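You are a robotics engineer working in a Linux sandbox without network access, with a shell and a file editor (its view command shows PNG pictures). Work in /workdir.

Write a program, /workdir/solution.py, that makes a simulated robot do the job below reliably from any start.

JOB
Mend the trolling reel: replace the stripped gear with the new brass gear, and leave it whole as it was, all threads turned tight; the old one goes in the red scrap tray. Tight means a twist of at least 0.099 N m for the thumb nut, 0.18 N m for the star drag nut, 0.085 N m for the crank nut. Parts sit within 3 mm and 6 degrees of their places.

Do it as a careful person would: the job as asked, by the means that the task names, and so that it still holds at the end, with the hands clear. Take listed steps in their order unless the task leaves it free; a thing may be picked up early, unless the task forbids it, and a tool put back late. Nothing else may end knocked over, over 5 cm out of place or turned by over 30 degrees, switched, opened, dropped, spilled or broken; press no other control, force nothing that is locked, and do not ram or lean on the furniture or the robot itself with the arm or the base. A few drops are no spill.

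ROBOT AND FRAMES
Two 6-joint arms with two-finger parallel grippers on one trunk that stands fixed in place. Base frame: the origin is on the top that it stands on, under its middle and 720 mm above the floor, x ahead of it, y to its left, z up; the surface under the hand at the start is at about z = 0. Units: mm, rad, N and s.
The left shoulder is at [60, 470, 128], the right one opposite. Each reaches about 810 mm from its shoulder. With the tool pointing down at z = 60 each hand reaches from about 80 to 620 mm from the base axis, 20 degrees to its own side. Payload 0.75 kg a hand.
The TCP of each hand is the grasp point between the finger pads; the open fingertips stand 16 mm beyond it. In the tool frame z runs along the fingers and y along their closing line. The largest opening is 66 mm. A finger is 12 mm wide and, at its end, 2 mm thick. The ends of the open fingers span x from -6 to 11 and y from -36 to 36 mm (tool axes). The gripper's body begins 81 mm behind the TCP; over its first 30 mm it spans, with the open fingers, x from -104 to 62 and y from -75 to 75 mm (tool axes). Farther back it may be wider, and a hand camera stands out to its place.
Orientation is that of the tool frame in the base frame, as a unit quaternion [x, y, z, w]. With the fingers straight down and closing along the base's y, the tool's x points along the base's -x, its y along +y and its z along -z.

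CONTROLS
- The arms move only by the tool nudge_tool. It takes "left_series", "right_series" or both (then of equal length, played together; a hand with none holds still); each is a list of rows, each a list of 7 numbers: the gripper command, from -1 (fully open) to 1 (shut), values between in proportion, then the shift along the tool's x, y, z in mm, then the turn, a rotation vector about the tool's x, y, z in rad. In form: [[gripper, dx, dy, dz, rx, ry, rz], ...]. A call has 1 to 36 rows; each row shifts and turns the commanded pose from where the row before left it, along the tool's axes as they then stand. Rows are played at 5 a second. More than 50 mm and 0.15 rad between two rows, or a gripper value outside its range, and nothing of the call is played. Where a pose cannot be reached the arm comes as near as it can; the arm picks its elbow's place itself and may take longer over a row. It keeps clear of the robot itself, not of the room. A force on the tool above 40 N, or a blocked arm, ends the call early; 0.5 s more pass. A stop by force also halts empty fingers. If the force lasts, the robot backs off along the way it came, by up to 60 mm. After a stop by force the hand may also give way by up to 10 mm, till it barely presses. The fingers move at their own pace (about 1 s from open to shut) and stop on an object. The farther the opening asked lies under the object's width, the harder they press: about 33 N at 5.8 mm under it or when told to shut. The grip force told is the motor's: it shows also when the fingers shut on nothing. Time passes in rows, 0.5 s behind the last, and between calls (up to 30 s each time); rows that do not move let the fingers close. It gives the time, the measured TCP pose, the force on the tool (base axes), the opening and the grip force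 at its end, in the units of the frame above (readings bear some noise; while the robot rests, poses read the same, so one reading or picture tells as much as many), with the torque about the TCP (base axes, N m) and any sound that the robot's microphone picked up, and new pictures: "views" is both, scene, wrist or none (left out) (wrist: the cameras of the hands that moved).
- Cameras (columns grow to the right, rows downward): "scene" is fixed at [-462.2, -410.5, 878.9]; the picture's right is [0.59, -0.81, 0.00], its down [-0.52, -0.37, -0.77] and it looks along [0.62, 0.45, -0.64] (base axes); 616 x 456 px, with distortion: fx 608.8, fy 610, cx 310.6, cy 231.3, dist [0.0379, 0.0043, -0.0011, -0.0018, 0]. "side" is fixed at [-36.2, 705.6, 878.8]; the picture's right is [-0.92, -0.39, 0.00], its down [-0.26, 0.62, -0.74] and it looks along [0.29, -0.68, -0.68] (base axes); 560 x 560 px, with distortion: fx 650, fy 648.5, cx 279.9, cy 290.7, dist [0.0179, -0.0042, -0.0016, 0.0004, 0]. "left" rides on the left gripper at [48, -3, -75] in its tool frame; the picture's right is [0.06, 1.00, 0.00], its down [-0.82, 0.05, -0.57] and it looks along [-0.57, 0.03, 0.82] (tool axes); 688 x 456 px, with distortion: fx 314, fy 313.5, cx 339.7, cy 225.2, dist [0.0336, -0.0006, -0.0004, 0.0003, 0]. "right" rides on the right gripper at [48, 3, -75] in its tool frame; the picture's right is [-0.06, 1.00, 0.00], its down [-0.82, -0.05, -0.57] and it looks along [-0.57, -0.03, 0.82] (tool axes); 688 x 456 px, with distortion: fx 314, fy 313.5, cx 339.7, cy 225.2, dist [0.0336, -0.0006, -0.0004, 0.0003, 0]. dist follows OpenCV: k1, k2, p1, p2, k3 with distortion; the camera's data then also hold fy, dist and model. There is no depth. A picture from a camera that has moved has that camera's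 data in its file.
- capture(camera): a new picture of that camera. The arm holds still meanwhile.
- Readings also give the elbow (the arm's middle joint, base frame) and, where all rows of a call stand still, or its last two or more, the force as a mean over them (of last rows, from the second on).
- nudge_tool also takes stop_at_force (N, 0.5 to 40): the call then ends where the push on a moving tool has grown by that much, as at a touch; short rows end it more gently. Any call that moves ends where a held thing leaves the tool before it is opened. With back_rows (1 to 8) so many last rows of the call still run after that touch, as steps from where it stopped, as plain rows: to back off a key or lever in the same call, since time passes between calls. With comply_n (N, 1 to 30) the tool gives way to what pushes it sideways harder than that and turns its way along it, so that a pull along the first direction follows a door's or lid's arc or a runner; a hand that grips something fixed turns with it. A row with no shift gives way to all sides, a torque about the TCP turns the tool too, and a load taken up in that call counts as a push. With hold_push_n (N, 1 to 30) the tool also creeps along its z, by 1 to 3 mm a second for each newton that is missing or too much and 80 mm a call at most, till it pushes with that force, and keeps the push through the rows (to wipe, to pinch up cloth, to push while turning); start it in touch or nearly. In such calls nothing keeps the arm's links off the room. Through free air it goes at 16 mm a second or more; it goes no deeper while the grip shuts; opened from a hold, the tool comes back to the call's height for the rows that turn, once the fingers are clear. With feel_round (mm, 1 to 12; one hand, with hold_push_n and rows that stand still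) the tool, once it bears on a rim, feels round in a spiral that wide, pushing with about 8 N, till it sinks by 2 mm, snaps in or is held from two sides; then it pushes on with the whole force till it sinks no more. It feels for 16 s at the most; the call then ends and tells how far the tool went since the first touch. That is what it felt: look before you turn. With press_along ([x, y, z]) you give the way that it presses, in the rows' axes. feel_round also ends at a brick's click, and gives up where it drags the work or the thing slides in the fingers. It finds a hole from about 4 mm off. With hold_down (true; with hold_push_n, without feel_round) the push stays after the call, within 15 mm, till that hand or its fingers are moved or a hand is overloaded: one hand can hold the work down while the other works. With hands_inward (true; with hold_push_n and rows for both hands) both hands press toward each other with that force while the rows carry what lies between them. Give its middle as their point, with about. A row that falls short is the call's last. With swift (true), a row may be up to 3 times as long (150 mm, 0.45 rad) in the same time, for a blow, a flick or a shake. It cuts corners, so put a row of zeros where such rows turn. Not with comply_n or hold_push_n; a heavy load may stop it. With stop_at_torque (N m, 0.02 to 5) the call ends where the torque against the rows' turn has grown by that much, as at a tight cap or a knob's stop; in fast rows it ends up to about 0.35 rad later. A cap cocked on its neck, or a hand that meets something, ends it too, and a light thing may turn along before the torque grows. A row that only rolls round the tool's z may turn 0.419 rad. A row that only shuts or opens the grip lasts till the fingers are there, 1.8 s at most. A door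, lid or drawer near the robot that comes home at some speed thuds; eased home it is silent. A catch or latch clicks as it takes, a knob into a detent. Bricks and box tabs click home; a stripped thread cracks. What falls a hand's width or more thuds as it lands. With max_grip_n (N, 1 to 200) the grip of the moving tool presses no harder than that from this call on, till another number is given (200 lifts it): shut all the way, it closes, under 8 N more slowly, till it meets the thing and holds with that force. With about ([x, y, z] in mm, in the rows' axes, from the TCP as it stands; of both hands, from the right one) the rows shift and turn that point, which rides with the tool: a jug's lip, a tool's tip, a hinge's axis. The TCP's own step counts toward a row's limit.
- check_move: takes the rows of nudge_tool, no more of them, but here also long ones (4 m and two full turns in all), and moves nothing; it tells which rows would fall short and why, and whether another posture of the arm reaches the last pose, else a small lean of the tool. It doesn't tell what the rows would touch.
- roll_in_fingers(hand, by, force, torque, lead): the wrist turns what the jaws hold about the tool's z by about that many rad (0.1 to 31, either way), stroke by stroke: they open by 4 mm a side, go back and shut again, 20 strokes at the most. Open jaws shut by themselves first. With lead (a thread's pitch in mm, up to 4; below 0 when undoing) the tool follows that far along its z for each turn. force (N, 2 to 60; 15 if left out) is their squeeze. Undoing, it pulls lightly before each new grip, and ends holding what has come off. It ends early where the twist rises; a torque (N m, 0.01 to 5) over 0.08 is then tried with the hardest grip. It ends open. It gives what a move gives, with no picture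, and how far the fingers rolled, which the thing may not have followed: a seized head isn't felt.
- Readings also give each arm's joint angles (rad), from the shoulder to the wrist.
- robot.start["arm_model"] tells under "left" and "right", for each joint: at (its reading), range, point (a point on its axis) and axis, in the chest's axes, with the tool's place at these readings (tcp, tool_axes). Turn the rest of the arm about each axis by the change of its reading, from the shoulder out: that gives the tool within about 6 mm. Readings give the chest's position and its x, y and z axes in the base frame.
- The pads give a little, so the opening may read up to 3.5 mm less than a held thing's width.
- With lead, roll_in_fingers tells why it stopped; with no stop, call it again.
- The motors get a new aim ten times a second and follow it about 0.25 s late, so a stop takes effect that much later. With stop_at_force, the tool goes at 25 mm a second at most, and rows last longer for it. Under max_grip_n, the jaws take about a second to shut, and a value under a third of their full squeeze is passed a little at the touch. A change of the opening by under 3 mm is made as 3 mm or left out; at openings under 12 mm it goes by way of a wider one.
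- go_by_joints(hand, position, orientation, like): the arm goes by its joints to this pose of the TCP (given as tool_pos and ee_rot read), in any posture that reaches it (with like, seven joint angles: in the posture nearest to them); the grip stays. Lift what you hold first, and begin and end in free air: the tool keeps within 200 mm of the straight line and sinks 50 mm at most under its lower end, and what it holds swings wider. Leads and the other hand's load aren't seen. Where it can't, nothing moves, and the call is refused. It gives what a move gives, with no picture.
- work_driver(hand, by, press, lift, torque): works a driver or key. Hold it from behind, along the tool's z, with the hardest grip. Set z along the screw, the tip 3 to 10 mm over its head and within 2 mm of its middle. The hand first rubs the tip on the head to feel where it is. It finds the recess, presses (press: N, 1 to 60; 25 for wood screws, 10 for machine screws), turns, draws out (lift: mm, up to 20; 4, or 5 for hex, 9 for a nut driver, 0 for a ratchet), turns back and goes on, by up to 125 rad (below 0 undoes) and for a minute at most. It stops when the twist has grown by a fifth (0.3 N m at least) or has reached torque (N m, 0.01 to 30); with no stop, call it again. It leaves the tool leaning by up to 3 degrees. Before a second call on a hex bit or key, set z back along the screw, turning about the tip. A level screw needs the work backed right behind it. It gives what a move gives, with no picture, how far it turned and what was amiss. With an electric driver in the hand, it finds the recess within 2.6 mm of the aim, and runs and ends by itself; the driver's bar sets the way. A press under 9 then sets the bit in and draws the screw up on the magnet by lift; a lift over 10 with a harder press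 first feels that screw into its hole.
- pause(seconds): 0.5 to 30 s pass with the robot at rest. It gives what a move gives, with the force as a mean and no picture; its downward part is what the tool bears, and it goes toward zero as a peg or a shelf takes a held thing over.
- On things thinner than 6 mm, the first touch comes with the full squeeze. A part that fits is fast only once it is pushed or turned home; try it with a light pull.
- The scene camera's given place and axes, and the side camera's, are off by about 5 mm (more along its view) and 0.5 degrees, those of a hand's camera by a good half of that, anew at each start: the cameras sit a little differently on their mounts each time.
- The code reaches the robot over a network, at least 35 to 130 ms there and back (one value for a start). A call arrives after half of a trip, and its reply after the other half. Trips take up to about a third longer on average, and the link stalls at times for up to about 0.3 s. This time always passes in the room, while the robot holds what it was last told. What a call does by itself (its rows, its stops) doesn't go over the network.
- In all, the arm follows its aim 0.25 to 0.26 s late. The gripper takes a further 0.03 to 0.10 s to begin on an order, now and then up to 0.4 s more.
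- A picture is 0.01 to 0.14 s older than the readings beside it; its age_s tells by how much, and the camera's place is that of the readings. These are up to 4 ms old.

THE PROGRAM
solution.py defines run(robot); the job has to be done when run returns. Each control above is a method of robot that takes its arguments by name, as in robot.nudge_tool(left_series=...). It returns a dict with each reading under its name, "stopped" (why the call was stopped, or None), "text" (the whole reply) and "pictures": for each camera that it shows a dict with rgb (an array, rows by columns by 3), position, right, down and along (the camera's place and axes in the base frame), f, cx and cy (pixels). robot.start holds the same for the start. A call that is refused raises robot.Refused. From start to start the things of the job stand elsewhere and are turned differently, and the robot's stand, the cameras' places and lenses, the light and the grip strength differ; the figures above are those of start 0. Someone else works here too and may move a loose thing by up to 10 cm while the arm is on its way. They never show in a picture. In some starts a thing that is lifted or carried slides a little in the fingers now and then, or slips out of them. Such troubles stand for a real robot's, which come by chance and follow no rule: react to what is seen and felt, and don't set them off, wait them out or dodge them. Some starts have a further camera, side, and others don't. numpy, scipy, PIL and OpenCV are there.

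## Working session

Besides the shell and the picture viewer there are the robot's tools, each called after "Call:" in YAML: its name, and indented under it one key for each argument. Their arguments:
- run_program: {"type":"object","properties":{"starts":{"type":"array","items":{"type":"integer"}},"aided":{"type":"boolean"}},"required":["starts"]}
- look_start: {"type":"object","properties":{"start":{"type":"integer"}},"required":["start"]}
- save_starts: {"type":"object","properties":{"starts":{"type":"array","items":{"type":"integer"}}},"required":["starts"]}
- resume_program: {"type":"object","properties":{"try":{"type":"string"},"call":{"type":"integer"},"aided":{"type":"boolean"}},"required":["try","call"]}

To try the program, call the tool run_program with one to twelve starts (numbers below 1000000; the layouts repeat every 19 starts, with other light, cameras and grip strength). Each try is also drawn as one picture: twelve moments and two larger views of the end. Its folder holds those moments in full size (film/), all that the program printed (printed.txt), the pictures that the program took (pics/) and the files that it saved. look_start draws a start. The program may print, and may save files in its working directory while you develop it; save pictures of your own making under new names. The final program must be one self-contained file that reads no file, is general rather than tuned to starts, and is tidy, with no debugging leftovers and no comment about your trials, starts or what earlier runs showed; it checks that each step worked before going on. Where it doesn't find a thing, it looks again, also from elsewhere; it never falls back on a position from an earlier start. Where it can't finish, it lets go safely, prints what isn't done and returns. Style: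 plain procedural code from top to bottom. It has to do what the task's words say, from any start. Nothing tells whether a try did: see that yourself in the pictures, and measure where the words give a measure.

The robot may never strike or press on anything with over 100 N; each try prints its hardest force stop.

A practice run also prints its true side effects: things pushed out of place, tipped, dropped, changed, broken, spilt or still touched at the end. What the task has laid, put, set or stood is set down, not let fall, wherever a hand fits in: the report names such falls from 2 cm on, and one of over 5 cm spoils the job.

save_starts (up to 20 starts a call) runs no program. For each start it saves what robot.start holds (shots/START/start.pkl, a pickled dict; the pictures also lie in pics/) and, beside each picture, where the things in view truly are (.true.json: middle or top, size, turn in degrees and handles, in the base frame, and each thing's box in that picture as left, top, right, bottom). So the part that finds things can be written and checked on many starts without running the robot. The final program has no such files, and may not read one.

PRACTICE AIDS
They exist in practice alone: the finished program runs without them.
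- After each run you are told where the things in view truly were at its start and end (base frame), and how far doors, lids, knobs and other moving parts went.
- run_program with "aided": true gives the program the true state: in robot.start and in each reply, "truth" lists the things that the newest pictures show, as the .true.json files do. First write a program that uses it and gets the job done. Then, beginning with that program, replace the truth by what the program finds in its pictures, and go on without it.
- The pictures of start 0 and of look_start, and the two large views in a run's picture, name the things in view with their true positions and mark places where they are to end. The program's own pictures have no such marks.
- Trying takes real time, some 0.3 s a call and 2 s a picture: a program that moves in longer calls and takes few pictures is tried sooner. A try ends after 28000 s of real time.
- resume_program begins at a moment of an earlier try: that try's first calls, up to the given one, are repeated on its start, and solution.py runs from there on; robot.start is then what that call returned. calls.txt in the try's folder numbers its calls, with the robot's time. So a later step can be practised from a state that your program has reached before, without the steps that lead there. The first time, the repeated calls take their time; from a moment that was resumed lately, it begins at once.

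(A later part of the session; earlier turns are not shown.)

```bash
cd /workdir && cat dev/p10_geometry.py dev/p20_solids.py dev/p25_colours.py dev/p27_shapes.py dev/p40_arm.py dev/p42_motion.py dev/p44_look.py
```

```text
import cv2
import numpy as np
from scipy.spatial.transform import Rotation

# ---------------------------------------------------------------------------------------------
# Poses: 4 x 4 matrices in mm. Angles are in degrees unless a name or a comment says rad.
# ---------------------------------------------------------------------------------------------


def frame(position=(0, 0, 0), yaw=0.0, axes=None):
    pose = np.eye(4)
    pose[:3, :3] = Rotation.from_euler("z", yaw, degrees=True).as_matrix() if axes is None else axes
    pose[:3, 3] = position
    return pose


def inverse(pose):
    return frame(-pose[:3, :3].T @ pose[:3, 3], axes=pose[:3, :3].T)


def carry(pose, points):
    return np.asarray(points, float) @ pose[:3, :3].T + pose[:3, 3]


def twist(six):
    """The pose for a shift (mm) and a rotation vector (rad)."""
    return frame(six[:3], axes=Rotation.from_rotvec(six[3:]).as_matrix())


def untwist(pose):
    return np.r_[pose[:3, 3], Rotation.from_matrix(pose[:3, :3]).as_rotvec()]


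def yaw_of(pose):
    return float(np.degrees(np.arctan2(pose[1, 0], pose[0, 0])))


def lean_of(pose):
    return float(np.degrees(np.arccos(min(1.0, abs(pose[2, 2])))))


def wrap(angle, period=360.0):
    return (angle + period / 2) % period - period / 2


def spread(shift, turn):
    """Standard deviations of a pose: mm and degrees, one number or three of each."""
    return np.r_[np.ones(3) * shift, np.radians(np.ones(3) * turn)]


def length(vector):
    return float(np.linalg.norm(vector))


# ---------------------------------------------------------------------------------------------
# Shapes: each thing is a list of solids. A solid is a unit cone or box under an affine map,
# with a colour and the edges worth looking for (t: top rim, b: bottom rim, s: sides).
# ---------------------------------------------------------------------------------------------


def solid(is_round, half_x, half_y, low, high, colour, edges, at=(0, 0), yaw=0.0, taper=1.0):
    place = frame((at[0], at[1], low), yaw) @ np.diag([half_x, half_y, high - low, 1.0])
    return {"round": is_round, "place": place, "taper": taper, "colour": colour, "edges": edges}


def disc(radius, low, high, colour, edges="", at=(0, 0), top=None):
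    return solid(True, radius, radius, low, high, colour, edges, at, taper=(top or radius) / radius)


def block(half_x, half_y, low, high, colour, edges="", at=(0, 0)):
    return solid(False, half_x, half_y, low, high, colour, edges, at)


def placed(shape, pose):
    return [{**piece, "place": pose @ piece["place"]} for piece in shape]


# Ranges of log red/green, log blue/green and log brightness, each against the bench.
COLOURS = {"wood": ((0.27, 0.37), (-0.26, -0.14), (-0.8, -0.05)),
           "brown": ((0.21, 0.33), (-0.24, -0.08), (-1.4, -0.5)),
           "red": ((0.7, 1.7), (0.0, 0.22), (-1.5, 0.05)),
           "blue": ((-0.55, -0.15), (0.45, 0.9), (-1.2, 0.2)),
           "gold": ((0.26, 0.43), (-0.95, -0.42), (-1.1, 0.35)),
           "black": ((0.06, 0.18), (0.03, 0.16), (-2.2, -0.75)),
           "steel": ((0.08, 0.16), (0.08, 0.17), (-0.7, 0.7)),
           "paper": ((0.12, 0.19), (0.02, 0.08), (-0.35, 0.45)),
           "bench": ((-0.03, 0.03), (-0.03, 0.03), (-0.9, 0.4))}
VIVID = ("wood", "brown", "red", "blue", "gold", "black")


def gear_shape(colour):
    return [disc(14.3, 0, 12, colour, "t"), disc(8.8, 12, 16, colour, "t"), disc(5.8, 16, 16.05, "hole", "t")]


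# The reel's frame is on the bench under the shaft, with x toward the reel's middle. A part's is at its foot.
SIDES = (-1, 1)
REEL = [block(59.7, 74.1, 0, 12.5, "wood", "t", (20, 0)),
        *[block(24.9, 7.4, 12.5, 30.6, "wood", "tb", (20, 50 * y)) for y in SIDES],
        *[disc(3.1, 12.5, 16.7, "shiny", "tb", (20 + 50 * x, 64.6 * y)) for x in SIDES for y in SIDES],
        *[disc(2.4, 30.6, 33.8, "shiny", "tb", (20 + 14 * x, 50 * y)) for x in SIDES for y in SIDES],
        disc(41.9, 12.5, 84, "shiny", "t", (20, 0)), disc(4.5, 84, 96, "pin", "", (20, 0)),
        block(3, 36, 45, 60, "shiny", "", (73, 0)), block(6, 11, 45, 60, "shiny", "", (66, 0)),
        disc(4.9, 84, 137, "pin", "s"), block(3, 4.4, 137, 144, "pin"), disc(2.8, 144, 153, "pin", "s"),
        disc(2.8, 153, 154, "pin", "ts", top=1.7),
        *[disc(2.3, 84, 112.4, "pin", "s", (28, 31 * y)) for y in SIDES],
        *[disc(2.3, 112.4, 113, "pin", "t", (28, 31 * y), 1.35) for y in SIDES]]
COVER = [disc(41.7, 18, 20, "red", "t", (20, 0)), disc(41.7, 0, 18, "shiny", "", (20, 0)),
         disc(14.65, 20, 32, "red", "tb"), disc(6.15, 32, 32.05, "hole", "t"),
         *[disc(3.35, 20, 20.05, "hole", "t", (28, 31 * y)) for y in SIDES]]
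THUMB_NUT = [disc(7.8, 0, 16.8, "shiny"), disc(7.8, 16.8, 18.2, "shiny", top=6.7), disc(6.7, 18.2, 18.3, "steel", "t")]
STAR = [*[solid(True, 12.7, 6.1, 6.4, 14, "gold", "tb", carry(frame(yaw=72 * k), (-14, 0, 0)), 72 * k) for k in range(5)],
        disc(9, 0, 6.4, "gold"), disc(5.5, 14, 14.05, "hole", "t")]
CRANK = [disc(10, 0, 7.9, "shiny"), disc(10, 7.9, 8, "steel", "t"), block(7, 51.7, 2, 6, "steel", "t"),
         *[disc(8.7, 6, 29, "black", "s", (0, 43.9 * y)) for y in SIDES],
         *[disc(8.7, 29, 33, "black", "tbs", (0, 43.9 * y), 6.4) for y in SIDES]]
CRANK_NUT = [disc(8.85, 0, 13, "blue", "bs"), disc(8.85, 13, 15, "blue", "tbs", top=7.15)]
TRAY_FLOOR = 4
TRAY = [block(50, 37, 0, TRAY_FLOOR, "red"), *[block(2.5, 42, 0, 26, "red", "t", (52.5 * x, 0)) for x in SIDES],
        *[block(50, 2.5, 0, 26, "red", "t", (0, 39.5 * y)) for y in SIDES]]
LEAFLET = [block(6.7, 210, 0, 26.5 * (k + 0.5), "paper", "", (13.4 * (k + 0.5), 0)) for k in range(10)]
POST = [disc(46, 0, 50, "shiny"), disc(32, 50, 400, "shiny", "", (-8, 0))]


# ---------------------------------------------------------------------------------------------
# The arm's kinematics, in its six moving joints (rad).
# ---------------------------------------------------------------------------------------------


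def make_chain(start, hand):
    model = start["arm_model"][hand]
    moving = [k for k, axis in enumerate(model["axis"]) if length(axis) > 0.5]
    chest = frame(start["chest position"], axes=np.array(start["chest axes"]).T)
    tool = twist(untwist(chest @ frame(model["tcp"], axes=np.array(model["tool_axes"]).T)))
    points, axes = carry(chest, model["point"])[moving], np.array(model["axis"])[moving] @ chest[:3, :3].T
    points[5], axes[5] = tool[:3, 3], tool[:3, 2] * np.sign(axes[5] @ tool[:3, 2])
    return {"moving": moving, "at": np.array(model["at"])[moving], "range": np.array(model["range"])[moving],
            "points": points, "axes": axes / np.linalg.norm(axes, axis=1, keepdims=True), "tool": tool}


def forward(chain, joints):
    """The tool's pose, and its Jacobian (shift of the TCP and turn, base axes)."""
    turns = Rotation.from_rotvec(chain["axes"] * (joints - chain["at"])[:, None]).as_matrix()
    pose, points, axes = np.eye(4), [], []
    for turn, point, axis in zip(turns, chain["points"], chain["axes"]):
        points.append(carry(pose, point))
        axes.append(pose[:3, :3] @ axis)
        pose = pose @ frame(point - turn @ point, axes=turn)
    pose = pose @ chain["tool"]
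    return pose, np.vstack([np.cross(axes, pose[:3, 3] - points).T, np.transpose(axes)])


def gap_between(pose, goal):
    """Shift and turn (base axes) that take a pose to another."""
    return np.r_[goal[:3, 3] - pose[:3, 3], Rotation.from_matrix(goal[:3, :3] @ pose[:3, :3].T).as_rotvec()]


def joints_for(chain, goal, near):
    """The joint angles next to given ones that put the tool at a pose, or as close as they can."""
    joints, scale = np.array(near, float), np.array([1, 1, 1, 200, 200, 200])
    for _ in range(40):
        pose, jacobian = forward(chain, joints)
        error, jacobian = gap_between(pose, goal) * scale, jacobian * scale[:, None]
        if length(error) < 0.005:
            break
        step = np.linalg.solve(jacobian.T @ jacobian + np.eye(6) * 4, jacobian.T @ error)
        joints += step / max(1.0, length(step) / 0.4)
    return joints


# ---------------------------------------------------------------------------------------------
# Moving. An arm's record holds its read joints, the command that it follows, and its estimated
# errors: of the joints (a lasting part, and one that changes with the posture), of the base's
# place and of the camera's mount. Goals are true poses. A joint sticks while its command leads
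# it by less than its slack; so it is commanded past its goal by that much, and afterwards back
# to where it is at ease.
# ---------------------------------------------------------------------------------------------

DOWN = np.diag([-1.0, 1.0, -1.0, 1.0])
FULL_OPENING = 66.0
FINGERTIPS = frame((0, 0, 16))
ROLL_LIMIT = 2.92
TRAVEL_HEIGHT = 212.0
SAG = np.array([0, -0.012, 0, 0, 0, 0])
SLACK = np.array([3.0, 18.0, 6.0, 2.5, 3.0, 3.5]) / 1000
POSTURE_ERROR = np.radians([0.2, 0.25, 0.25, 0.25, 0.3, 0.4])
ERRORS = np.r_[np.radians([2.0, 1.5, 1.5, 3.0, 3.0, 4.0]), POSTURE_ERROR, 8, 8, 0.5, spread(0.3, 0.35)]
SHOULDER, WRIST, ROLL = np.eye(6)[1], np.eye(6)[3] + np.eye(6)[4], np.eye(6)[5]


def tips_at(position, yaw):
    """The tool's pose when it points down with its fingertips at a position."""
    return frame(position, yaw) @ DOWN @ inverse(FINGERTIPS)


def leaning(tool, angle):
    """A pose of the tool, tipped about the line between its fingertips (rad; above 0, the camera's side goes up)."""
    return tool @ FINGERTIPS @ twist([0, 0, 0, 0, angle, 0]) @ inverse(FINGERTIPS)


def make_arm(robot, hand):
    arm = {"robot": robot, "hand": hand, "chain": make_chain(robot.start, hand), "grip": -1.0, "mount": None,
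           "bench": None, "load": None, "errors": np.zeros(21), "doubt": np.diag(ERRORS ** 2), "slack": SLACK}
    take_readings(arm, robot.start)
    arm["command"] = at_ease(arm)
    return arm


def take_readings(arm, reply):
    """The joint angles are those that agree best with all the rounded readings."""
    hand, chain = arm["hand"], arm["chain"]
    angles = np.array(reply[hand + "_joint angles"])[chain["moving"]]
    read = frame(reply[hand + "_tool_pos"], axes=Rotation.from_quat(reply[hand + "_ee_rot"]).as_matrix())
    pose, jacobian = forward(chain, angles)
    weights = np.repeat([0.02, 1.0], 3)
    slopes = jacobian * weights[:, None]
    joints = angles + np.linalg.solve(slopes.T @ slopes + np.eye(6), slopes.T @ (gap_between(pose, read) * weights))
    moved = length((joints - arm.get("joints", joints)) * (1, 1, 1, 1, 1, 0.15))
    keep = np.repeat([1.0, np.exp(-moved / 0.6), 1.0], [6, 6, 9])
    arm["errors"] *= keep
    arm["doubt"] = arm["doubt"] * np.outer(keep, keep) + np.diag((1 - keep ** 2) * ERRORS ** 2)
    arm.update(joints=joints, reply=reply, width=reply[hand + "_width"], squeeze=reply[hand + "_finger_force"])


def joint_errors(arm):
    return arm["errors"][:6] + arm["errors"][6:12]


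def tool_pose(arm):
    """The tool's true pose."""
    return frame(arm["errors"][12:15]) @ forward(arm["chain"], arm["joints"] + joint_errors(arm))[0]


def tips_of(arm):
    return (tool_pose(arm) @ FINGERTIPS)[:3, 3]


def joints_at(arm, goal, near=None):
    """What the joints read when the tool truly is at a pose."""
    errors, goal = joint_errors(arm), frame(-arm["errors"][12:15]) @ goal
    return joints_for(arm["chain"], goal, (arm["joints"] if near is None else near) + errors) - errors


def at_ease(arm, joints=None):
    """The command under which the joints rest where they are."""
    return (arm["joints"] if joints is None else joints) + SAG


def row_between(arm, before, after):
    step = inverse(forward(arm["chain"], before)[0]) @ forward(arm["chain"], after)[0]
    return [arm["grip"], *np.round(untwist(step), 6).tolist()]


def play(arm, commands, **options):
    """Command the joints through the given angles, a row each or more if need be. False if the arm was stopped."""
    steps = [arm["command"]]
    for command in commands:
        command = np.clip(command, *(arm["chain"]["range"] * 0.99).T)
        row = row_between(arm, steps[-1], command)
        count = 1 + int(max(length(row[1:4]) / 45, length(row[4:]) / (0.14 if any(row[1:6]) else 0.41)))
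        steps += list(np.linspace(steps[-1], command, count + 1)[1:])
    for first in range(0, len(steps) - 1, 36):
        part = steps[first:first + 37]
        rows = [row_between(arm, before, after) for before, after in zip(part, part[1:])]
        reply = arm["robot"].nudge_tool(**{arm["hand"] + "_series": rows}, **options)
        take_readings(arm, reply)
        arm["command"] = np.array(arm["joints"] if reply["stopped"] else part[-1])
        if arm["load"] and arm["width"] < arm["load"]["width"] / 2:
            name, arm["load"] = arm["load"]["name"], None
            raise RuntimeError(f"the {name} has slipped out of the fingers")
        if reply["stopped"]:
            return False
    return True


def roll_for(arm, goal):
    """What the last joint reads (rad) when the tool points down in a pose."""
    out = goal[:2, 3] - arm["chain"]["points"][0, :2]
    turn = np.radians(yaw_of(goal @ DOWN)) - np.arctan2(out[1], out[0])
    return wrap(turn * np.sign(arm["chain"]["axes"][5, 2]) - joint_errors(arm)[5], 2 * np.pi)


def ceiling(arm, place, along=(0, 0, -1)):
    """The greatest height over a place that the TCP reaches with the tool pointing along a direction."""
    shoulder, elbow, _, wrist, tcp = arm["chain"]["points"][1:]
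    reach = length(elbow - shoulder) + length(wrist - elbow) - 10
    middle = shoulder + length(tcp - wrist) * np.array(along)
    return middle[2] + np.sqrt(max(0.0, reach ** 2 - length(place[:2] - middle[:2]) ** 2))


def straight_path(arm, goal, pace=25.0, lowest=-np.inf):
    """Joint readings along the straight way to a pose, pace mm apart, at a lowest height where the arm reaches
    that. The wrist rolls within its range."""
    start, near, path = tool_pose(arm), arm["joints"], []
    roll = roll_for(arm, goal)
    roll += wrap(joints_at(arm, goal, np.r_[near[:5], roll])[5] - roll, 2 * np.pi)
    level = goal @ twist([0, 0, 0, 0, 0, -np.radians(yaw_of(inverse(start) @ goal))])
    gap = gap_between(start, level)
    count = int(np.ceil(max(1e-6, length(gap[:3]) / pace, length(gap[3:]) / 0.1, abs(roll - near[5]) / 0.11)))
    for share in np.arange(1, count + 1) / count:
        step = twist(gap * share)
        place, axes = start[:3, 3] + step[:3, 3], step[:3, :3] @ start[:3, :3]
        place[2] = min(max(place[2], lowest), ceiling(arm, place, axes[:, 2]))
        near = joints_at(arm, frame(place, axes=axes), near)
        path.append(np.r_[near[:5], arm["joints"][5] + (roll - arm["joints"][5]) * share])
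    return path


def follow(arm, path, free=True, **options):
    """Take the joints along a path. In free air, what they lag at its end corrects their slack and command."""
    path = np.array([arm["joints"], *path])
    ways = np.sign(np.diff(path, axis=0)) * (np.ptp(path, axis=0) > 0.0007)
    commands = list(at_ease(arm, path[1:]) + ways * arm["slack"])
    if not play(arm, commands + commands[-1:] * 3 + [at_ease(arm, path[-1])], **options):
        return False
    if free:
        short = np.clip(path[-1] - arm["joints"], -0.02, 0.02) * np.abs(ways[-1])
        share = 0.0 if length(path[-1, :5] - path[0, :5]) > 0.15 else 0.225
        arm["slack"] = np.clip(arm["slack"] + share * short * ways[-1], SLACK * 0.5, SLACK * 1.75)
        arm["command"] -= (0.8 - share) * short
    return True


def move(arm, goal, pace=25.0, free=True, lowest=-np.inf):
    """Go straight to a pose; with a load, gently."""
    if not follow(arm, straight_path(arm, goal, min(pace, 14.0) if arm["load"] else pace, lowest), free):
        raise RuntimeError(f"the {arm['hand']} arm was stopped: {arm['reply']['stopped']}")


def raised(pose, height):
    return frame((0, 0, height)) @ pose


def at_travel_height(pose):
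    return raised(pose, max(0.0, TRAVEL_HEIGHT - pose[2, 3]))


def travel(arm, goal):
    """Go up, across above the reel, and down to a pose."""
    here = tool_pose(arm)
    if length(goal[:2, 3] - here[:2, 3]) > 20:
        if here[2, 3] < TRAVEL_HEIGHT - 10:
            move(arm, at_travel_height(here))
        move(arm, at_travel_height(goal), lowest=TRAVEL_HEIGHT - 10)
        if goal[2, 3] > TRAVEL_HEIGHT - 1:
            return
    move(arm, goal)


def in_reach(arm, goal):
    """Whether the arm can come down to a pose with its wrist bent and, as the robot says, without meeting itself."""
    top = min(TRAVEL_HEIGHT, ceiling(arm, goal[:3, 3], goal[:3, 2]))
    above = straight_path(arm, raised(goal, top - goal[2, 3]), 500)[-1]
    steps = [*np.linspace(arm["command"], above, 4), joints_at(arm, goal, above)]
    if top < 110 or steps[-1][4] < 0.4 or max(abs(above[5]), abs(steps[-1][5])) > ROLL_LIMIT + 0.05:
        return False
    rows = [row_between(arm, before, after) for before, after in zip(steps, steps[1:])]
    return "short" not in arm["robot"].check_move(**{arm["hand"] + "_series": rows})["text"]


def miss(arm, goal):
    """How far the fingertips are from where a pose would have them: sideways and in height (mm), and in angle."""
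    gap = (goal @ FINGERTIPS)[:3, 3] - tips_of(arm)
    return length(gap[:2]), abs(gap[2]), float(np.degrees(length(gap_between(tool_pose(arm), goal)[3:])))


def shake(arm, command, size=1.0):
    """End on a command by a dying swing of the wrist, which shakes its joints loose."""
    play(arm, [command + WRIST * swing * size / 1000 for swing in (-13, 11, -9, 8, -6, 4, -2, 0)])


def trim(arm, goal):
    """Shift the fingertips sideways with the wrist alone."""
    pose, jacobian = forward(arm["chain"], arm["joints"] + joint_errors(arm))
    slopes = jacobian[:2, 3:5] + np.cross(jacobian[3:, 3:5].T, pose[:3, :3] @ FINGERTIPS[:3, 3]).T[:2]
    step = np.linalg.lstsq(slopes, (goal @ FINGERTIPS)[:2, 3] - tips_of(arm)[:2], rcond=None)[0]
    shake(arm, np.r_[at_ease(arm)[:3], arm["command"][3:5] + step * 0.75, arm["command"][5]])


def settle(arm, goal, within=0.45, height=1.0):
    """Go to a pose in free air, and trim until the readings say that the tool is there."""
    for count in range(10):
        off = np.array(miss(arm, goal)) / (1 + 0.1 * count)
        if off[0] > 2.5 or off[1] > height or off[2] > 1.2:
            move(arm, goal, 20.0)
        elif off[0] > within:
            trim(arm, goal)
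        else:
            return


def swing_for(arm, joints, height):
    """The turn of the shoulder alone that lifts the tool by a height."""
    return SHOULDER * height / forward(arm["chain"], joints)[1][2, 1]


def swung_up(arm, goal, height):
    """The pose from which the shoulder alone brings the tool down to a goal."""
    joints = straight_path(arm, goal, 500)[-1] + joint_errors(arm)
    return frame(arm["errors"][12:15]) @ forward(arm["chain"], joints + swing_for(arm, joints, height))[0]


def swing(arm, height, rows=4):
    """Lift the tool, or lower it, by the shoulder alone, while the other joints stick. Returns how far it went."""
    before, turn = tips_of(arm)[2], swing_for(arm, arm["joints"], height)
    command = at_ease(arm) + np.sign(turn) * arm["slack"]
    play(arm, [command + turn * min(1, (k + 1) / rows) for k in range(rows + 2)])
    return tips_of(arm)[2] - before


def touch_down(arm, goal):
    """Lower the hand to about a pose in small steps, till it or its load bears on something."""
    step = 0.007 * length(goal[:2, 3] - arm["chain"]["points"][1, :2])
    for height in np.arange(1, -9, -step):
        before, aim = tips_of(arm)[2], raised(goal, height)
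        move(arm, aim, 2.5, free=False)
        if tips_of(arm)[2] > max(before - 0.4 * step, (aim @ FINGERTIPS)[2, 3] + 0.6 * step):
            return


def ease(arm):
    play(arm, [at_ease(arm)] * 2)


def set_grip(arm, opening, force=40):
    arm["grip"] = float(np.clip(1 - 2 * opening / FULL_OPENING, -1, 1))
    play(arm, [at_ease(arm)] * (4 if opening else 7), max_grip_n=force)


def roll(arm, angle, pace=0.4, **options):
    """Turn the last joint by an angle (rad; the right hand's is clockwise from above) and leave the others be."""
    count = int(np.ceil(abs(angle) / pace + 1e-9))
    return play(arm, [arm["command"] + ROLL * angle * min(k + 1, count) / count for k in range(count + 1)], **options)


def twist_read(arm):
    """The torque (N m) against a clockwise turn of a hand that points down."""
    return arm["reply"][arm["hand"] + "_ft_torque"][2]


def wrist_friction(arm):
    """What the torque reads while the empty hand turns in small steps."""
    twists = []
    for _ in range(16):
        roll(arm, 0.025)
        twists.append(twist_read(arm))
    return float(np.mean(twists[1:]))


def camera_mount(arm):
    return FINGERTIPS @ twist(arm["errors"][15:]) @ inverse(FINGERTIPS) @ arm["mount"]


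def hand_view(arm):
    """A new picture of a hand's camera, with the camera's estimated true pose."""
    play(arm, [arm["command"]], views="wrist")
    view = make_view(arm["reply"]["pictures"][arm["hand"]], tool_pose(arm) @ camera_mount(arm), arm["bench"])
    view["blind"] = finger_mask(view, arm["mount"], arm["width"])
    return view


def error_slopes(arm, pivot):
    """How the camera, taken as turning about a pivot, moves with each of the arm's errors."""
    tool, tips = tool_pose(arm), tips_of(arm)
    joints, mount = forward(arm["chain"], arm["joints"] + joint_errors(arm))[1], np.kron(np.eye(2), tool[:3, :3])
    joints[:3] += np.cross(joints[3:].T, pivot - tool[:3, 3]).T
    mount[:3] += np.cross(mount[3:].T, pivot - tips).T
    return np.hstack([joints, joints, np.eye(6)[:, :3], mount])


def correct(arm, view, pivot, motion, covariance):
    """Kalman step on the arm's errors: fixed things appear in a view as if they had made a motion."""
    slopes = error_slopes(arm, pivot[:3, 3])
    gain = arm["doubt"] @ slopes.T @ np.linalg.inv(slopes @ arm["doubt"] @ slopes.T + covariance)
    arm["errors"] += gain @ gap_between(pivot, inverse(motion) @ pivot)
    arm["doubt"] -= gain @ slopes @ arm["doubt"]
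    view["pose"] = tool_pose(arm) @ camera_mount(arm)


def calibrate(arm, view, landmarks, others, pivot):
    """Correct the arm's errors, and the view's pose, by the edges of fixed things. False if they don't show."""
    slopes = error_slopes(arm, pivot[:3, 3])
    sigma = np.sqrt(np.diag(slopes @ arm["doubt"] @ slopes.T)) * 1.5 + spread(1.0, 0.4)
    fit = fit_solids(view, landmarks, others, pivot, sigma, (20, 12, 6, 3, 2) if sigma[:3].max() > 7 else (10, 5, 3, 2))
    if fit["share"] < 0.5 or fit["matched"] < 40:
        return False
    correct(arm, view, pivot, fit["motion"], fit["covariance"] * 4 + np.diag(spread(0.1, 0.1) ** 2))
    return True
```

```bash
cd /workdir && cat dev/p30_vision.py dev/p32_search.py dev/p34_fingers.py; cat dev/L.sh; sed -n 830,860p runs/029_start14/calls.txt | cut -c1-150
```

```text
# ---------------------------------------------------------------------------------------------
# Seeing: solids are ray-cast into a picture, and their edges are fitted to the picture's edges.
# Pixel coordinates are those of a pinhole camera; the lens's distortion enters on lookup.
# ---------------------------------------------------------------------------------------------


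def tones(rgb):
    """Log red/green, log blue/green and log brightness of colours."""
    logs = np.log(rgb + 12.0)
    return np.stack([logs[..., 0] - logs[..., 1], logs[..., 2] - logs[..., 1], np.log(rgb.mean(-1) + 12.0)], -1)


def make_view(picture, pose=None, bench=None):
    """A picture with its camera's pose, and with the bench's colour in it as a grey card."""
    given = frame(picture["position"], axes=np.array([picture["right"], picture["down"], picture["along"]]).T)
    view = {"rgb": picture["rgb"].astype(np.float32), "pose": twist(untwist(given)) if pose is None else pose,
            "focal": np.array([picture["f"], picture.get("fy", picture["f"])]),
            "centre": np.array([picture["cx"], picture["cy"]]),
            "dist": np.array(picture.get("dist", np.zeros(5)), float), "blind": None}
    view["bench"] = bench_tone(view) if bench is None else bench
    return view


def bench_tone(view):
    """The commonest bright colour of the part of the bench that lies between the arms."""
    spots = np.dstack([pixel_grid((-20, -380), (330, 380), 5), np.zeros((152, 70))])
    rgb, seen = look_up(view, pixels_of(view, carry(inverse(view["pose"]), spots)))
    tone = tones(cv2.blur(rgb, (3, 3)))[seen] if seen.sum() > 200 else tones(view["rgb"][::8, ::8]).reshape(-1, 3)
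    tone = tone[tone[:, 2] > np.percentile(tone[:, 2], 90) - 0.9]
    middle = np.array([-0.17, -0.12])
    for reach in (0.3, 0.15, 0.08, 0.05, 0.05):
        away = np.hypot(*(tone[:, :2] - middle).T)
        near = tone[away <= max(reach, np.percentile(away, 5))]
        middle = np.median(near[:, :2], 0)
    return np.median(near, 0)


def pixels_of(view, points):
    """Pixels of points given in the camera's frame."""
    return points[..., :2] / np.maximum(points[..., 2:], 1.0) * view["focal"] + view["centre"]


def rays_of(view, pixels):
    flat = (np.asarray(pixels, float) - view["centre"]) / view["focal"]
    return np.concatenate([flat, np.ones_like(flat[..., :1])], -1)


def look_up(view, pixels):
    """Colours at a 2-d array of pixels, and which of them are inside the picture and not behind a finger."""
    x, y = np.moveaxis((pixels - view["centre"]) / view["focal"], -1, 0)
    k1, k2, p1, p2, k3 = view["dist"]
    r2 = np.minimum(x * x + y * y, 4.0)
    gain = 1 + r2 * (k1 + r2 * (k2 + r2 * k3))
    u = (x * gain + 2 * p1 * x * y + p2 * (r2 + 2 * x * x)) * view["focal"][0] + view["centre"][0]
    v = (y * gain + p1 * (r2 + 2 * y * y) + 2 * p2 * x * y) * view["focal"][1] + view["centre"][1]
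    rows, columns = view["rgb"].shape[:2]
    seen = (u > 0.5) & (u < columns - 1.5) & (v > 0.5) & (v < rows - 1.5)
    u, v = np.clip(u, 0, columns - 1).astype(np.float32), np.clip(v, 0, rows - 1).astype(np.float32)
    if view["blind"] is not None:
        whole = np.round(pixels).astype(int)
        seen &= view["blind"][np.clip(whole[..., 1], 0, rows - 1), np.clip(whole[..., 0], 0, columns - 1)] == 0
    return cv2.remap(view["rgb"], u, v, cv2.INTER_LINEAR), seen


def likeness(view, rgb, colour):
    """How well colours match a named one, from 0 to 1."""
    if colour not in COLOURS:
        return np.full(rgb.shape[:-1], 0.6)
    tone = tones(rgb) - view["bench"]
    low, high = np.array(COLOURS[colour], float).T
    outside = np.maximum(0, np.maximum(low - tone, tone - high)) / (0.05, 0.05, 0.2)
    return np.exp(-0.5 * (outside ** 2).sum(-1))


def cast(solids, rays):
    """Depth, solid number (-1: none) and face of what rays meet first; all in the camera's frame."""
    depth = np.full(len(rays), np.inf)
    which, face = np.full(len(rays), -1), np.zeros(len(rays), int)
    unit = rays / np.linalg.norm(rays, axis=1, keepdims=True)
    for number, piece in enumerate(solids):
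        place = piece["place"]
        middle = carry(place, (0, 0, 0.5))
        radius = length(place[:3, :3] * (max(1, piece["taper"]), max(1, piece["taper"]), 0.5))
        near = np.flatnonzero(middle @ middle - (unit @ middle) ** 2 < radius ** 2)
        if not len(near):
            continue
        back = np.linalg.inv(place)
        eye, way = back[:3, 3], rays[near] @ back[:3, :3].T
        way[np.abs(way) < 1e-12] = 1e-12
        hits = [((level - eye[2]) / way[:, 2], side) for level, side in ((1, 1), (0, 2))]
        slope = piece["taper"] - 1
        if piece["round"]:
            a = way[:, 0] ** 2 + way[:, 1] ** 2 - (slope * way[:, 2]) ** 2
            b = way[:, :2] @ eye[:2] - slope * way[:, 2] * (1 + slope * eye[2])
            root = b * b - a * (eye[:2] @ eye[:2] - (1 + slope * eye[2]) ** 2)
            hits.append((np.where(root > 0, (-b - np.sqrt(np.abs(root))) / a, -1), 0))
        else:
            hits += [((np.sign(eye[k]) - eye[k]) / way[:, k], 3 + k) for k in (0, 1)]
        for far, side in hits:
            x, y, z = (eye + far[:, None] * way).T
            wide = np.hypot(x, y) / (1 + slope * z.clip(0, 1)) if piece["round"] else np.maximum(abs(x), abs(y))
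            good = (far > 0) & (far < depth[near]) & (wide < 1 + 1e-6) & (abs(z - 0.5) < 0.5 + 1e-6)
            depth[near[good]], which[near[good]], face[near[good]] = far[good], number, side
    return depth, which, face


def outline(view, piece, gap):
    """Points along a solid's edges, about gap pixels apart, and points just further on; unit coordinates."""
    place, taper = piece["place"], piece["taper"]
    steps = view["focal"][0] / max(30.0, place[2, 3]) / gap * np.linalg.norm(place[:3, :3], axis=0)
    paths = []

    def line(a, b):
        count = max(1, int(length((np.array(b) - a) * steps)))
        share = ((np.arange(count) + 0.5) / count)[:, None]
        paths.append([a + (np.array(b) - a) * (share + extra) for extra in (0, 1e-3)])

    corners = [(1, 1), (-1, 1), (-1, -1), (1, -1)]
    for letter, level, radius in (("b", 0.0, 1.0), ("t", 1.0, taper)):
        if letter in piece["edges"] and piece["round"]:
            angles = np.linspace(0, 2 * np.pi, max(8, int(np.pi * radius * (steps[0] + steps[1]))), endpoint=False)
            paths.append([np.c_[radius * np.cos(a), radius * np.sin(a), a * 0 + level] for a in (angles, angles + 1e-3)])
        elif letter in piece["edges"]:
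            for k in range(4):
                line(np.array([*corners[k - 1], level]), (*corners[k], level))
    if "s" in piece["edges"] and piece["round"]:
        eye = np.linalg.inv(place)[:3, 3]
        ratio = (1 + (taper - 1) * eye[2]) / max(1e-9, np.hypot(*eye[:2]))
        for side in (-1, 1) if abs(ratio) < 1 else ():
            angle = np.arctan2(eye[1], eye[0]) + side * np.arccos(ratio)
            line(np.array([np.cos(angle), np.sin(angle), 0]), (taper * np.cos(angle), taper * np.sin(angle), 1))
    elif "s" in piece["edges"]:
        for corner in corners:
            line(np.array([*corner, 0.0]), (*corner, 1))
    return [np.vstack([path[k] for path in paths] + [np.zeros((0, 3))]) for k in (0, 1)]


def visible_edges(view, solids, count, gap=3.0):
    """The edge points of the first count solids (camera's frame), with the colours on their two sides. Those with
    another edge close by are left out, if enough remain."""
    points, ahead, owner = [], [], []
    for number, piece in enumerate(solids[:count]):
        here, next_ = outline(view, piece, gap)
        points.append(carry(piece["place"], here * (1.0005, 1.0005, 1)))
        ahead.append(carry(piece["place"], next_ * (1.0005, 1.0005, 1)))
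        owner.append(np.full(len(here), number))
    points, ahead, owner = np.vstack(points), np.vstack(ahead), np.concatenate(owner)
    pixels = pixels_of(view, points)
    along = pixels_of(view, ahead) - pixels
    normals = along[:, ::-1] * (1, -1) / (np.linalg.norm(along, axis=1, keepdims=True) + 1e-12)
    probes = pixels[:, None] + normals[:, None] * np.array([-2.2, -0.3, 0, 0.3, 2.2])[:, None]
    keep = look_up(view, probes)[1].all(1) & (points[:, 2] > 20)
    points, normals, owner, probes = points[keep], normals[keep], owner[keep], probes[keep]
    depth, which, face = (a.reshape(-1, 5) for a in cast(solids, rays_of(view, probes.reshape(-1, 2))))
    patch = which * 8 + face
    names = np.array([piece["colour"] for piece in solids] + ["around"])[which]
    apart = np.abs(np.diff(depth[:, [1, 3]].clip(0, 1e4))[:, 0]) > 3
    keep = ((depth[:, 2] > points[:, 2] - 0.6) & (patch[:, 1] != patch[:, 3])
            & ((which[:, 1] == owner) | (which[:, 3] == owner))
            & ((names[:, 1] != names[:, 3]) | (which[:, 1] == which[:, 3]) | apart))
    clean = keep & (patch[:, 0] == patch[:, 1]) & (patch[:, 3] == patch[:, 4])
    keep = clean if clean.sum() >= 12 else keep
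    return {"points": points[keep], "normals": normals[keep], "owner": owner[keep], "sides": names[keep][:, [1, 3]]}


def edge_scores(view, edges, reach):
    """For each edge point, along its normal: offsets (pixels), the strength of the edge there, and its fitness."""
    offsets = np.arange(-reach - 3, reach + 3.1, 0.5)
    normals = edges["normals"][:, None]
    line = pixels_of(view, edges["points"])[:, None] + normals * offsets[:, None]
    rgb, seen = look_up(view, line)
    rgb = (rgb + sum(look_up(view, line + side * normals[..., ::-1] * (1, -1))[0] for side in (-1, 1))) / 3
    level = np.exp(view["bench"][2])
    strength = np.linalg.norm(rgb[:, 8:-4] - rgb[:, 4:-8], axis=-1) / level
    fitness = strength / (strength + 0.12) * (strength > 0.05) * seen[:, 2:-10] * seen[:, 10:-2]
    for side, colours in ((0, (rgb[:, :-12] + rgb[:, 2:-10]) / 2), (1, (rgb[:, 12:] + rgb[:, 10:-2]) / 2)):
        for name in set(edges["sides"][:, side]):
            rows = edges["sides"][:, side] == name
            match = likeness(view, colours[rows], name)
            for other in set(edges["sides"][rows, 1 - side]) & set(VIVID) if name not in COLOURS else ():
                facing = edges["sides"][rows, 1 - side] == other
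                match[facing] = 1 - 0.8 * likeness(view, colours[rows][facing], other)
            fitness[rows] *= match + 0.02
    return offsets[6:-6], strength, fitness


def edge_peaks(view, edges, reach):
    """Where the picture has edges along each normal: sub-pixel offsets, and their fitness (0 off the peaks)."""
    offsets, strength, fitness = edge_scores(view, edges, reach)
    before, here, after = strength[:, :-2], strength[:, 1:-1], strength[:, 2:]
    peak = (here > before) & (here >= after)
    finer = 0.25 * (before - after) / np.minimum(before - 2 * here + after, -1e-6)
    return offsets[1:-1] + np.where(peak, finer, 0), fitness[:, 1:-1] * peak


def edge_slopes(view, edges, pivot):
    """How each edge point moves along its normal with a twist about pivot (a pose in the camera's frame)."""
    points, scaled = edges["points"], edges["normals"] * view["focal"]
    pull = np.c_[scaled, -(scaled * points[:, :2]).sum(1) / points[:, 2]] / points[:, 2:]
    return np.c_[pull @ pivot[:3, :3], np.cross(points - pivot[:3, 3], pull) @ pivot[:3, :3]]


def fit_edges(view, edges_at, pivot, sigma, reaches):
    """Move a thing so that its edges, edges_at(motion), fall on the picture's: by a twist about pivot that is
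    expected to be within sigma. Gives that motion (base frame), its covariance and how many edges matched."""
    state, motion, prior = np.zeros(6), np.eye(4), np.diag(1 / np.asarray(sigma) ** 2)
    for reach in reaches:
        edges = edges_at(motion)
        if len(edges["points"]) < 8:
            return {"motion": motion, "share": 0.0, "matched": 0, "covariance": np.linalg.inv(prior)}
        offsets, fitness = edge_peaks(view, edges, reach)
        slopes = edge_slopes(view, edges, inverse(view["pose"]) @ motion @ pivot)
        step = np.zeros(6)
        for blur in np.geomspace(reach * 0.6, max(0.45, reach * 0.2), 8):
            pull = fitness * np.exp(-0.5 * ((offsets - (slopes @ step)[:, None]) / blur) ** 2)
            weight = pull.sum(1) / (pull.sum(1) + 0.12)
            target = (pull * offsets).sum(1) / (pull.sum(1) + 1e-9)
            scaled = slopes.T * weight / (4 * blur ** 2)
            information = scaled @ slopes + prior
            step = np.linalg.solve(information, scaled @ target - prior @ state)
        state = untwist(twist(state) @ twist(step))
        motion = pivot @ twist(state) @ inverse(pivot)
    close = (fitness * (np.abs(offsets - (slopes @ step)[:, None]) < 1.0)).max(1) > 0.1
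    return {"motion": motion, "share": float(close.mean()), "matched": int(close.sum()),
            "covariance": np.linalg.inv(information)}


def fit_solids(view, moving, still, pivot, sigma, reaches=(12, 6, 3, 2)):
    """fit_edges for solids (base frame), among still ones that may hide them."""
    to_camera = inverse(view["pose"])
    still = placed(still, to_camera)
    return fit_edges(view, lambda motion: visible_edges(view, placed(moving, to_camera @ motion) + still, len(moving)),
                     pivot, sigma, reaches)


def pixel_grid(low, high, step):
    return np.stack(np.meshgrid(np.arange(low[0], high[0], step), np.arange(low[1], high[1], step)), -1).astype(float)


def rim_points(shape):
    """Points along the top rims of a shape's solids, some 8 mm apart."""
    points = []
    for piece in shape:
        angles = np.linspace(0, 2 * np.pi, 8 * int(1 + length(piece["place"][:2, :2]) / 10), endpoint=False)
        ring = np.c_[np.cos(angles), np.sin(angles)]
        ring = ring if piece["round"] else ring / np.abs(ring).max(1, keepdims=True)
        points.append(carry(piece["place"], np.c_[ring, np.ones(len(ring))]))
    return np.vstack(points)


def templates(shape, step):
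    """A shape from straight above, as a template for each colour and height: plus inside, minus just outside."""
    radius = step * np.ceil(np.hypot(*rim_points(shape)[:, :2].T).max() / step + 4)
    grid = pixel_grid((-radius, -radius), (radius + step / 2,) * 2, step)
    rays = np.dstack([grid / 1e4, np.full(grid.shape[:2], -1.0)]).reshape(-1, 3)
    which = cast(placed(shape, frame((0, 0, -1e4))), rays)[1].reshape(grid.shape[:2])
    names = np.array([piece["colour"] for piece in shape] + ["around"])[which]
    heights = np.array([round(piece["place"][2, 2:].sum()) for piece in shape] + [0])[which]
    layers = {}
    for name, height in set(zip(names.ravel(), heights.ravel())):
        if name in COLOURS:
            inside = ((names == name) & (heights == height)).astype(np.float32)
            ring = cv2.dilate(inside, np.ones((7, 7))) * (names != name)
            weight = (names == name).sum() ** -0.5
            layers[name, height] = (inside - 0.7 * ring * min(1.0, inside.sum() / (ring.sum() + 1))) * weight
    area = sum(layer.clip(0).sum() for layer in layers.values())
    return {key: (layer / area).astype(np.float32) for key, layer in layers.items()}, radius


def locate(views, shape, middle, reach, yaws, step, count=1):
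    """The poses within reach of a point, at its height, where a shape's colours match the views best:
    a list of (match from 0 to 1, pose)."""
    low, maps, scores = np.array(middle[:2]) - reach, {}, []
    for yaw in yaws:
        layers, radius = templates(placed(shape, frame(yaw=yaw)), step)
        grid = pixel_grid(low - radius, low + 2 * np.array(reach) + radius + step / 2, step)
        for name, height in set(layers) - {key[:2] for key in maps if key[2] == radius}:
            spots = np.dstack([grid, np.full(grid.shape[:2], middle[2] + height)])
            looks = [look_up(view, pixels_of(view, carry(inverse(view["pose"]), spots))) for view in views]
            found = [likeness(view, rgb, name) * seen for view, (rgb, seen) in zip(views, looks)]
            seen = sum(seen * 1.0 for _, seen in looks)
            maps[name, height, radius] = np.where(seen, (sum(found) / seen.clip(1) + np.max(found, 0)) / 2, 0.1)
        scores.append(sum(cv2.matchTemplate(maps[*key, radius].astype(np.float32), layer, cv2.TM_CCORR)
                          for key, layer in layers.items()))
    scores, best = np.array(scores), []
    for _ in range(count):
        turn, row, column = np.unravel_index(np.argmax(scores), scores.shape)
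        best.append((float(scores.max()), frame((*(low + step * np.array([column, row])), middle[2]), yaws[turn])))
        near = int(radius / step)
        scores[:, max(0, row - near):row + near, max(0, column - near):column + near] = -1
    return best


def finger_corners(width, side):
    """A finger's outline as the hand's camera sees it (tool frame): from the root of its back to its tip, and on
    along the far edge of its pad."""
    corners = np.array([(12.56, 10.42, -4), (8.8, 1.0, 16), (8.8, -0.12, 16), (-1.3, -0.12, 16), (-15.7, 3.83, -24)])
    return (corners + (0, width / 2, 0)) * (1, side, 1)


def finger_edges(tool, width):
    """Edge points of both fingers for a tool whose pose is given in the camera's frame."""
    points, ahead = [], []
    for side in (-1, 1):
        corners = carry(tool, finger_corners(width, side)[::side])
        for k, count in enumerate((20, 0, 8, 20)[::side]):
            share = np.linspace(0.15, 0.85, count)[:, None]
            points.append(corners[k] + (corners[k + 1] - corners[k]) * share)
            ahead.append(corners[k] + (corners[k + 1] - corners[k]) * (share + 0.01))
    points, ahead = np.vstack(points), np.vstack(ahead)
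    along = ahead[:, :2] / ahead[:, 2:] - points[:, :2] / points[:, 2:]
    return {"points": points, "normals": along[:, ::-1] * (-1, 1) / np.linalg.norm(along, axis=1, keepdims=True),
            "sides": np.array([("black", "around")] * len(points))}


def finger_mask(view, mount, width):
    """The pixels that the fingers cover."""
    mask = np.zeros(view["rgb"].shape[:2], np.uint8)
    for side in (-1, 1):
        back, *tip, pad = pixels_of(view, carry(inverse(mount), finger_corners(width, side)))
        back, pad = tip[0] + (back - tip[0]) * 2.6, tip[-1] + (pad - tip[-1]) * 6
        outward = np.array([side * 700.0, 0])
        cv2.fillPoly(mask, [np.round([back + outward, back, *tip, pad, pad + outward]).astype(np.int32)], 1)
    return cv2.dilate(mask, np.ones((3, 3), np.uint8))


def find_mount(picture, tool, width):
    """Where a hand's camera truly sits in the tool frame, from the open fingers in its picture; None if unclear."""
    view = make_view(picture)
    view["pose"] = inverse(tool) @ view["pose"]
    fits = [fit_edges(view, lambda motion, shift=shift: finger_edges(inverse(view["pose"]) @ motion @ frame(shift), width),
                      np.eye(4), spread(4, 0.2), (16, 8, 4, 2)) | {"shift": shift}
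            for shift in [(x, y, 0) for x in (0, -5, 5) for y in (0, -4, 4)]]
    best = max(fits, key=lambda fit: fit["share"])
    return inverse(best["motion"] @ frame(best["shift"])) @ view["pose"] if best["share"] > 0.6 else None


#!/bin/bash
# L.sh RUN_startS from to [width]
awk -v a=$2 -v b=$3 '$1>=a && $1<=b' /workdir/runs/$1/log.txt | grep -v "settle\|  cal \|locate\|fit [a-z ]* 0\.[01]" | sed 's/  */ /g; s/(the readings.*//; s/; the commanded.*//' | cut -c1-${4:-160}
830 1733.8 s nudge_tool
831 1734.8 s nudge_tool
832 1735.8 s nudge_tool
833 1738.2 s nudge_tool
834 1740.2 s nudge_tool
835 1741.0 s nudge_tool
836 1741.5 s check_move
837 1742.9 s nudge_tool
838 1745.0 s nudge_tool
839 1748.4 s nudge_tool
840 1750.9 s nudge_tool
841 1751.7 s nudge_tool
842 1753.6 s nudge_tool
843 1754.4 s nudge_tool
844 1756.0 s nudge_tool
845 1757.8 s nudge_tool
846 1760.1 s nudge_tool
847 1762.3 s nudge_tool
848 1764.5 s nudge_tool
849 1766.7 s nudge_tool
850 1768.4 s nudge_tool
851 1770.0 s nudge_tool
852 1772.0 s nudge_tool
853 1774.2 s nudge_tool
854 1776.3 s nudge_tool
855 1777.3 s nudge_tool
856 1779.2 s nudge_tool
857 1782.0 s nudge_tool
858 1783.4 s nudge_tool
859 1783.5 s check_move
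860 1785.3 s nudge_tool
```

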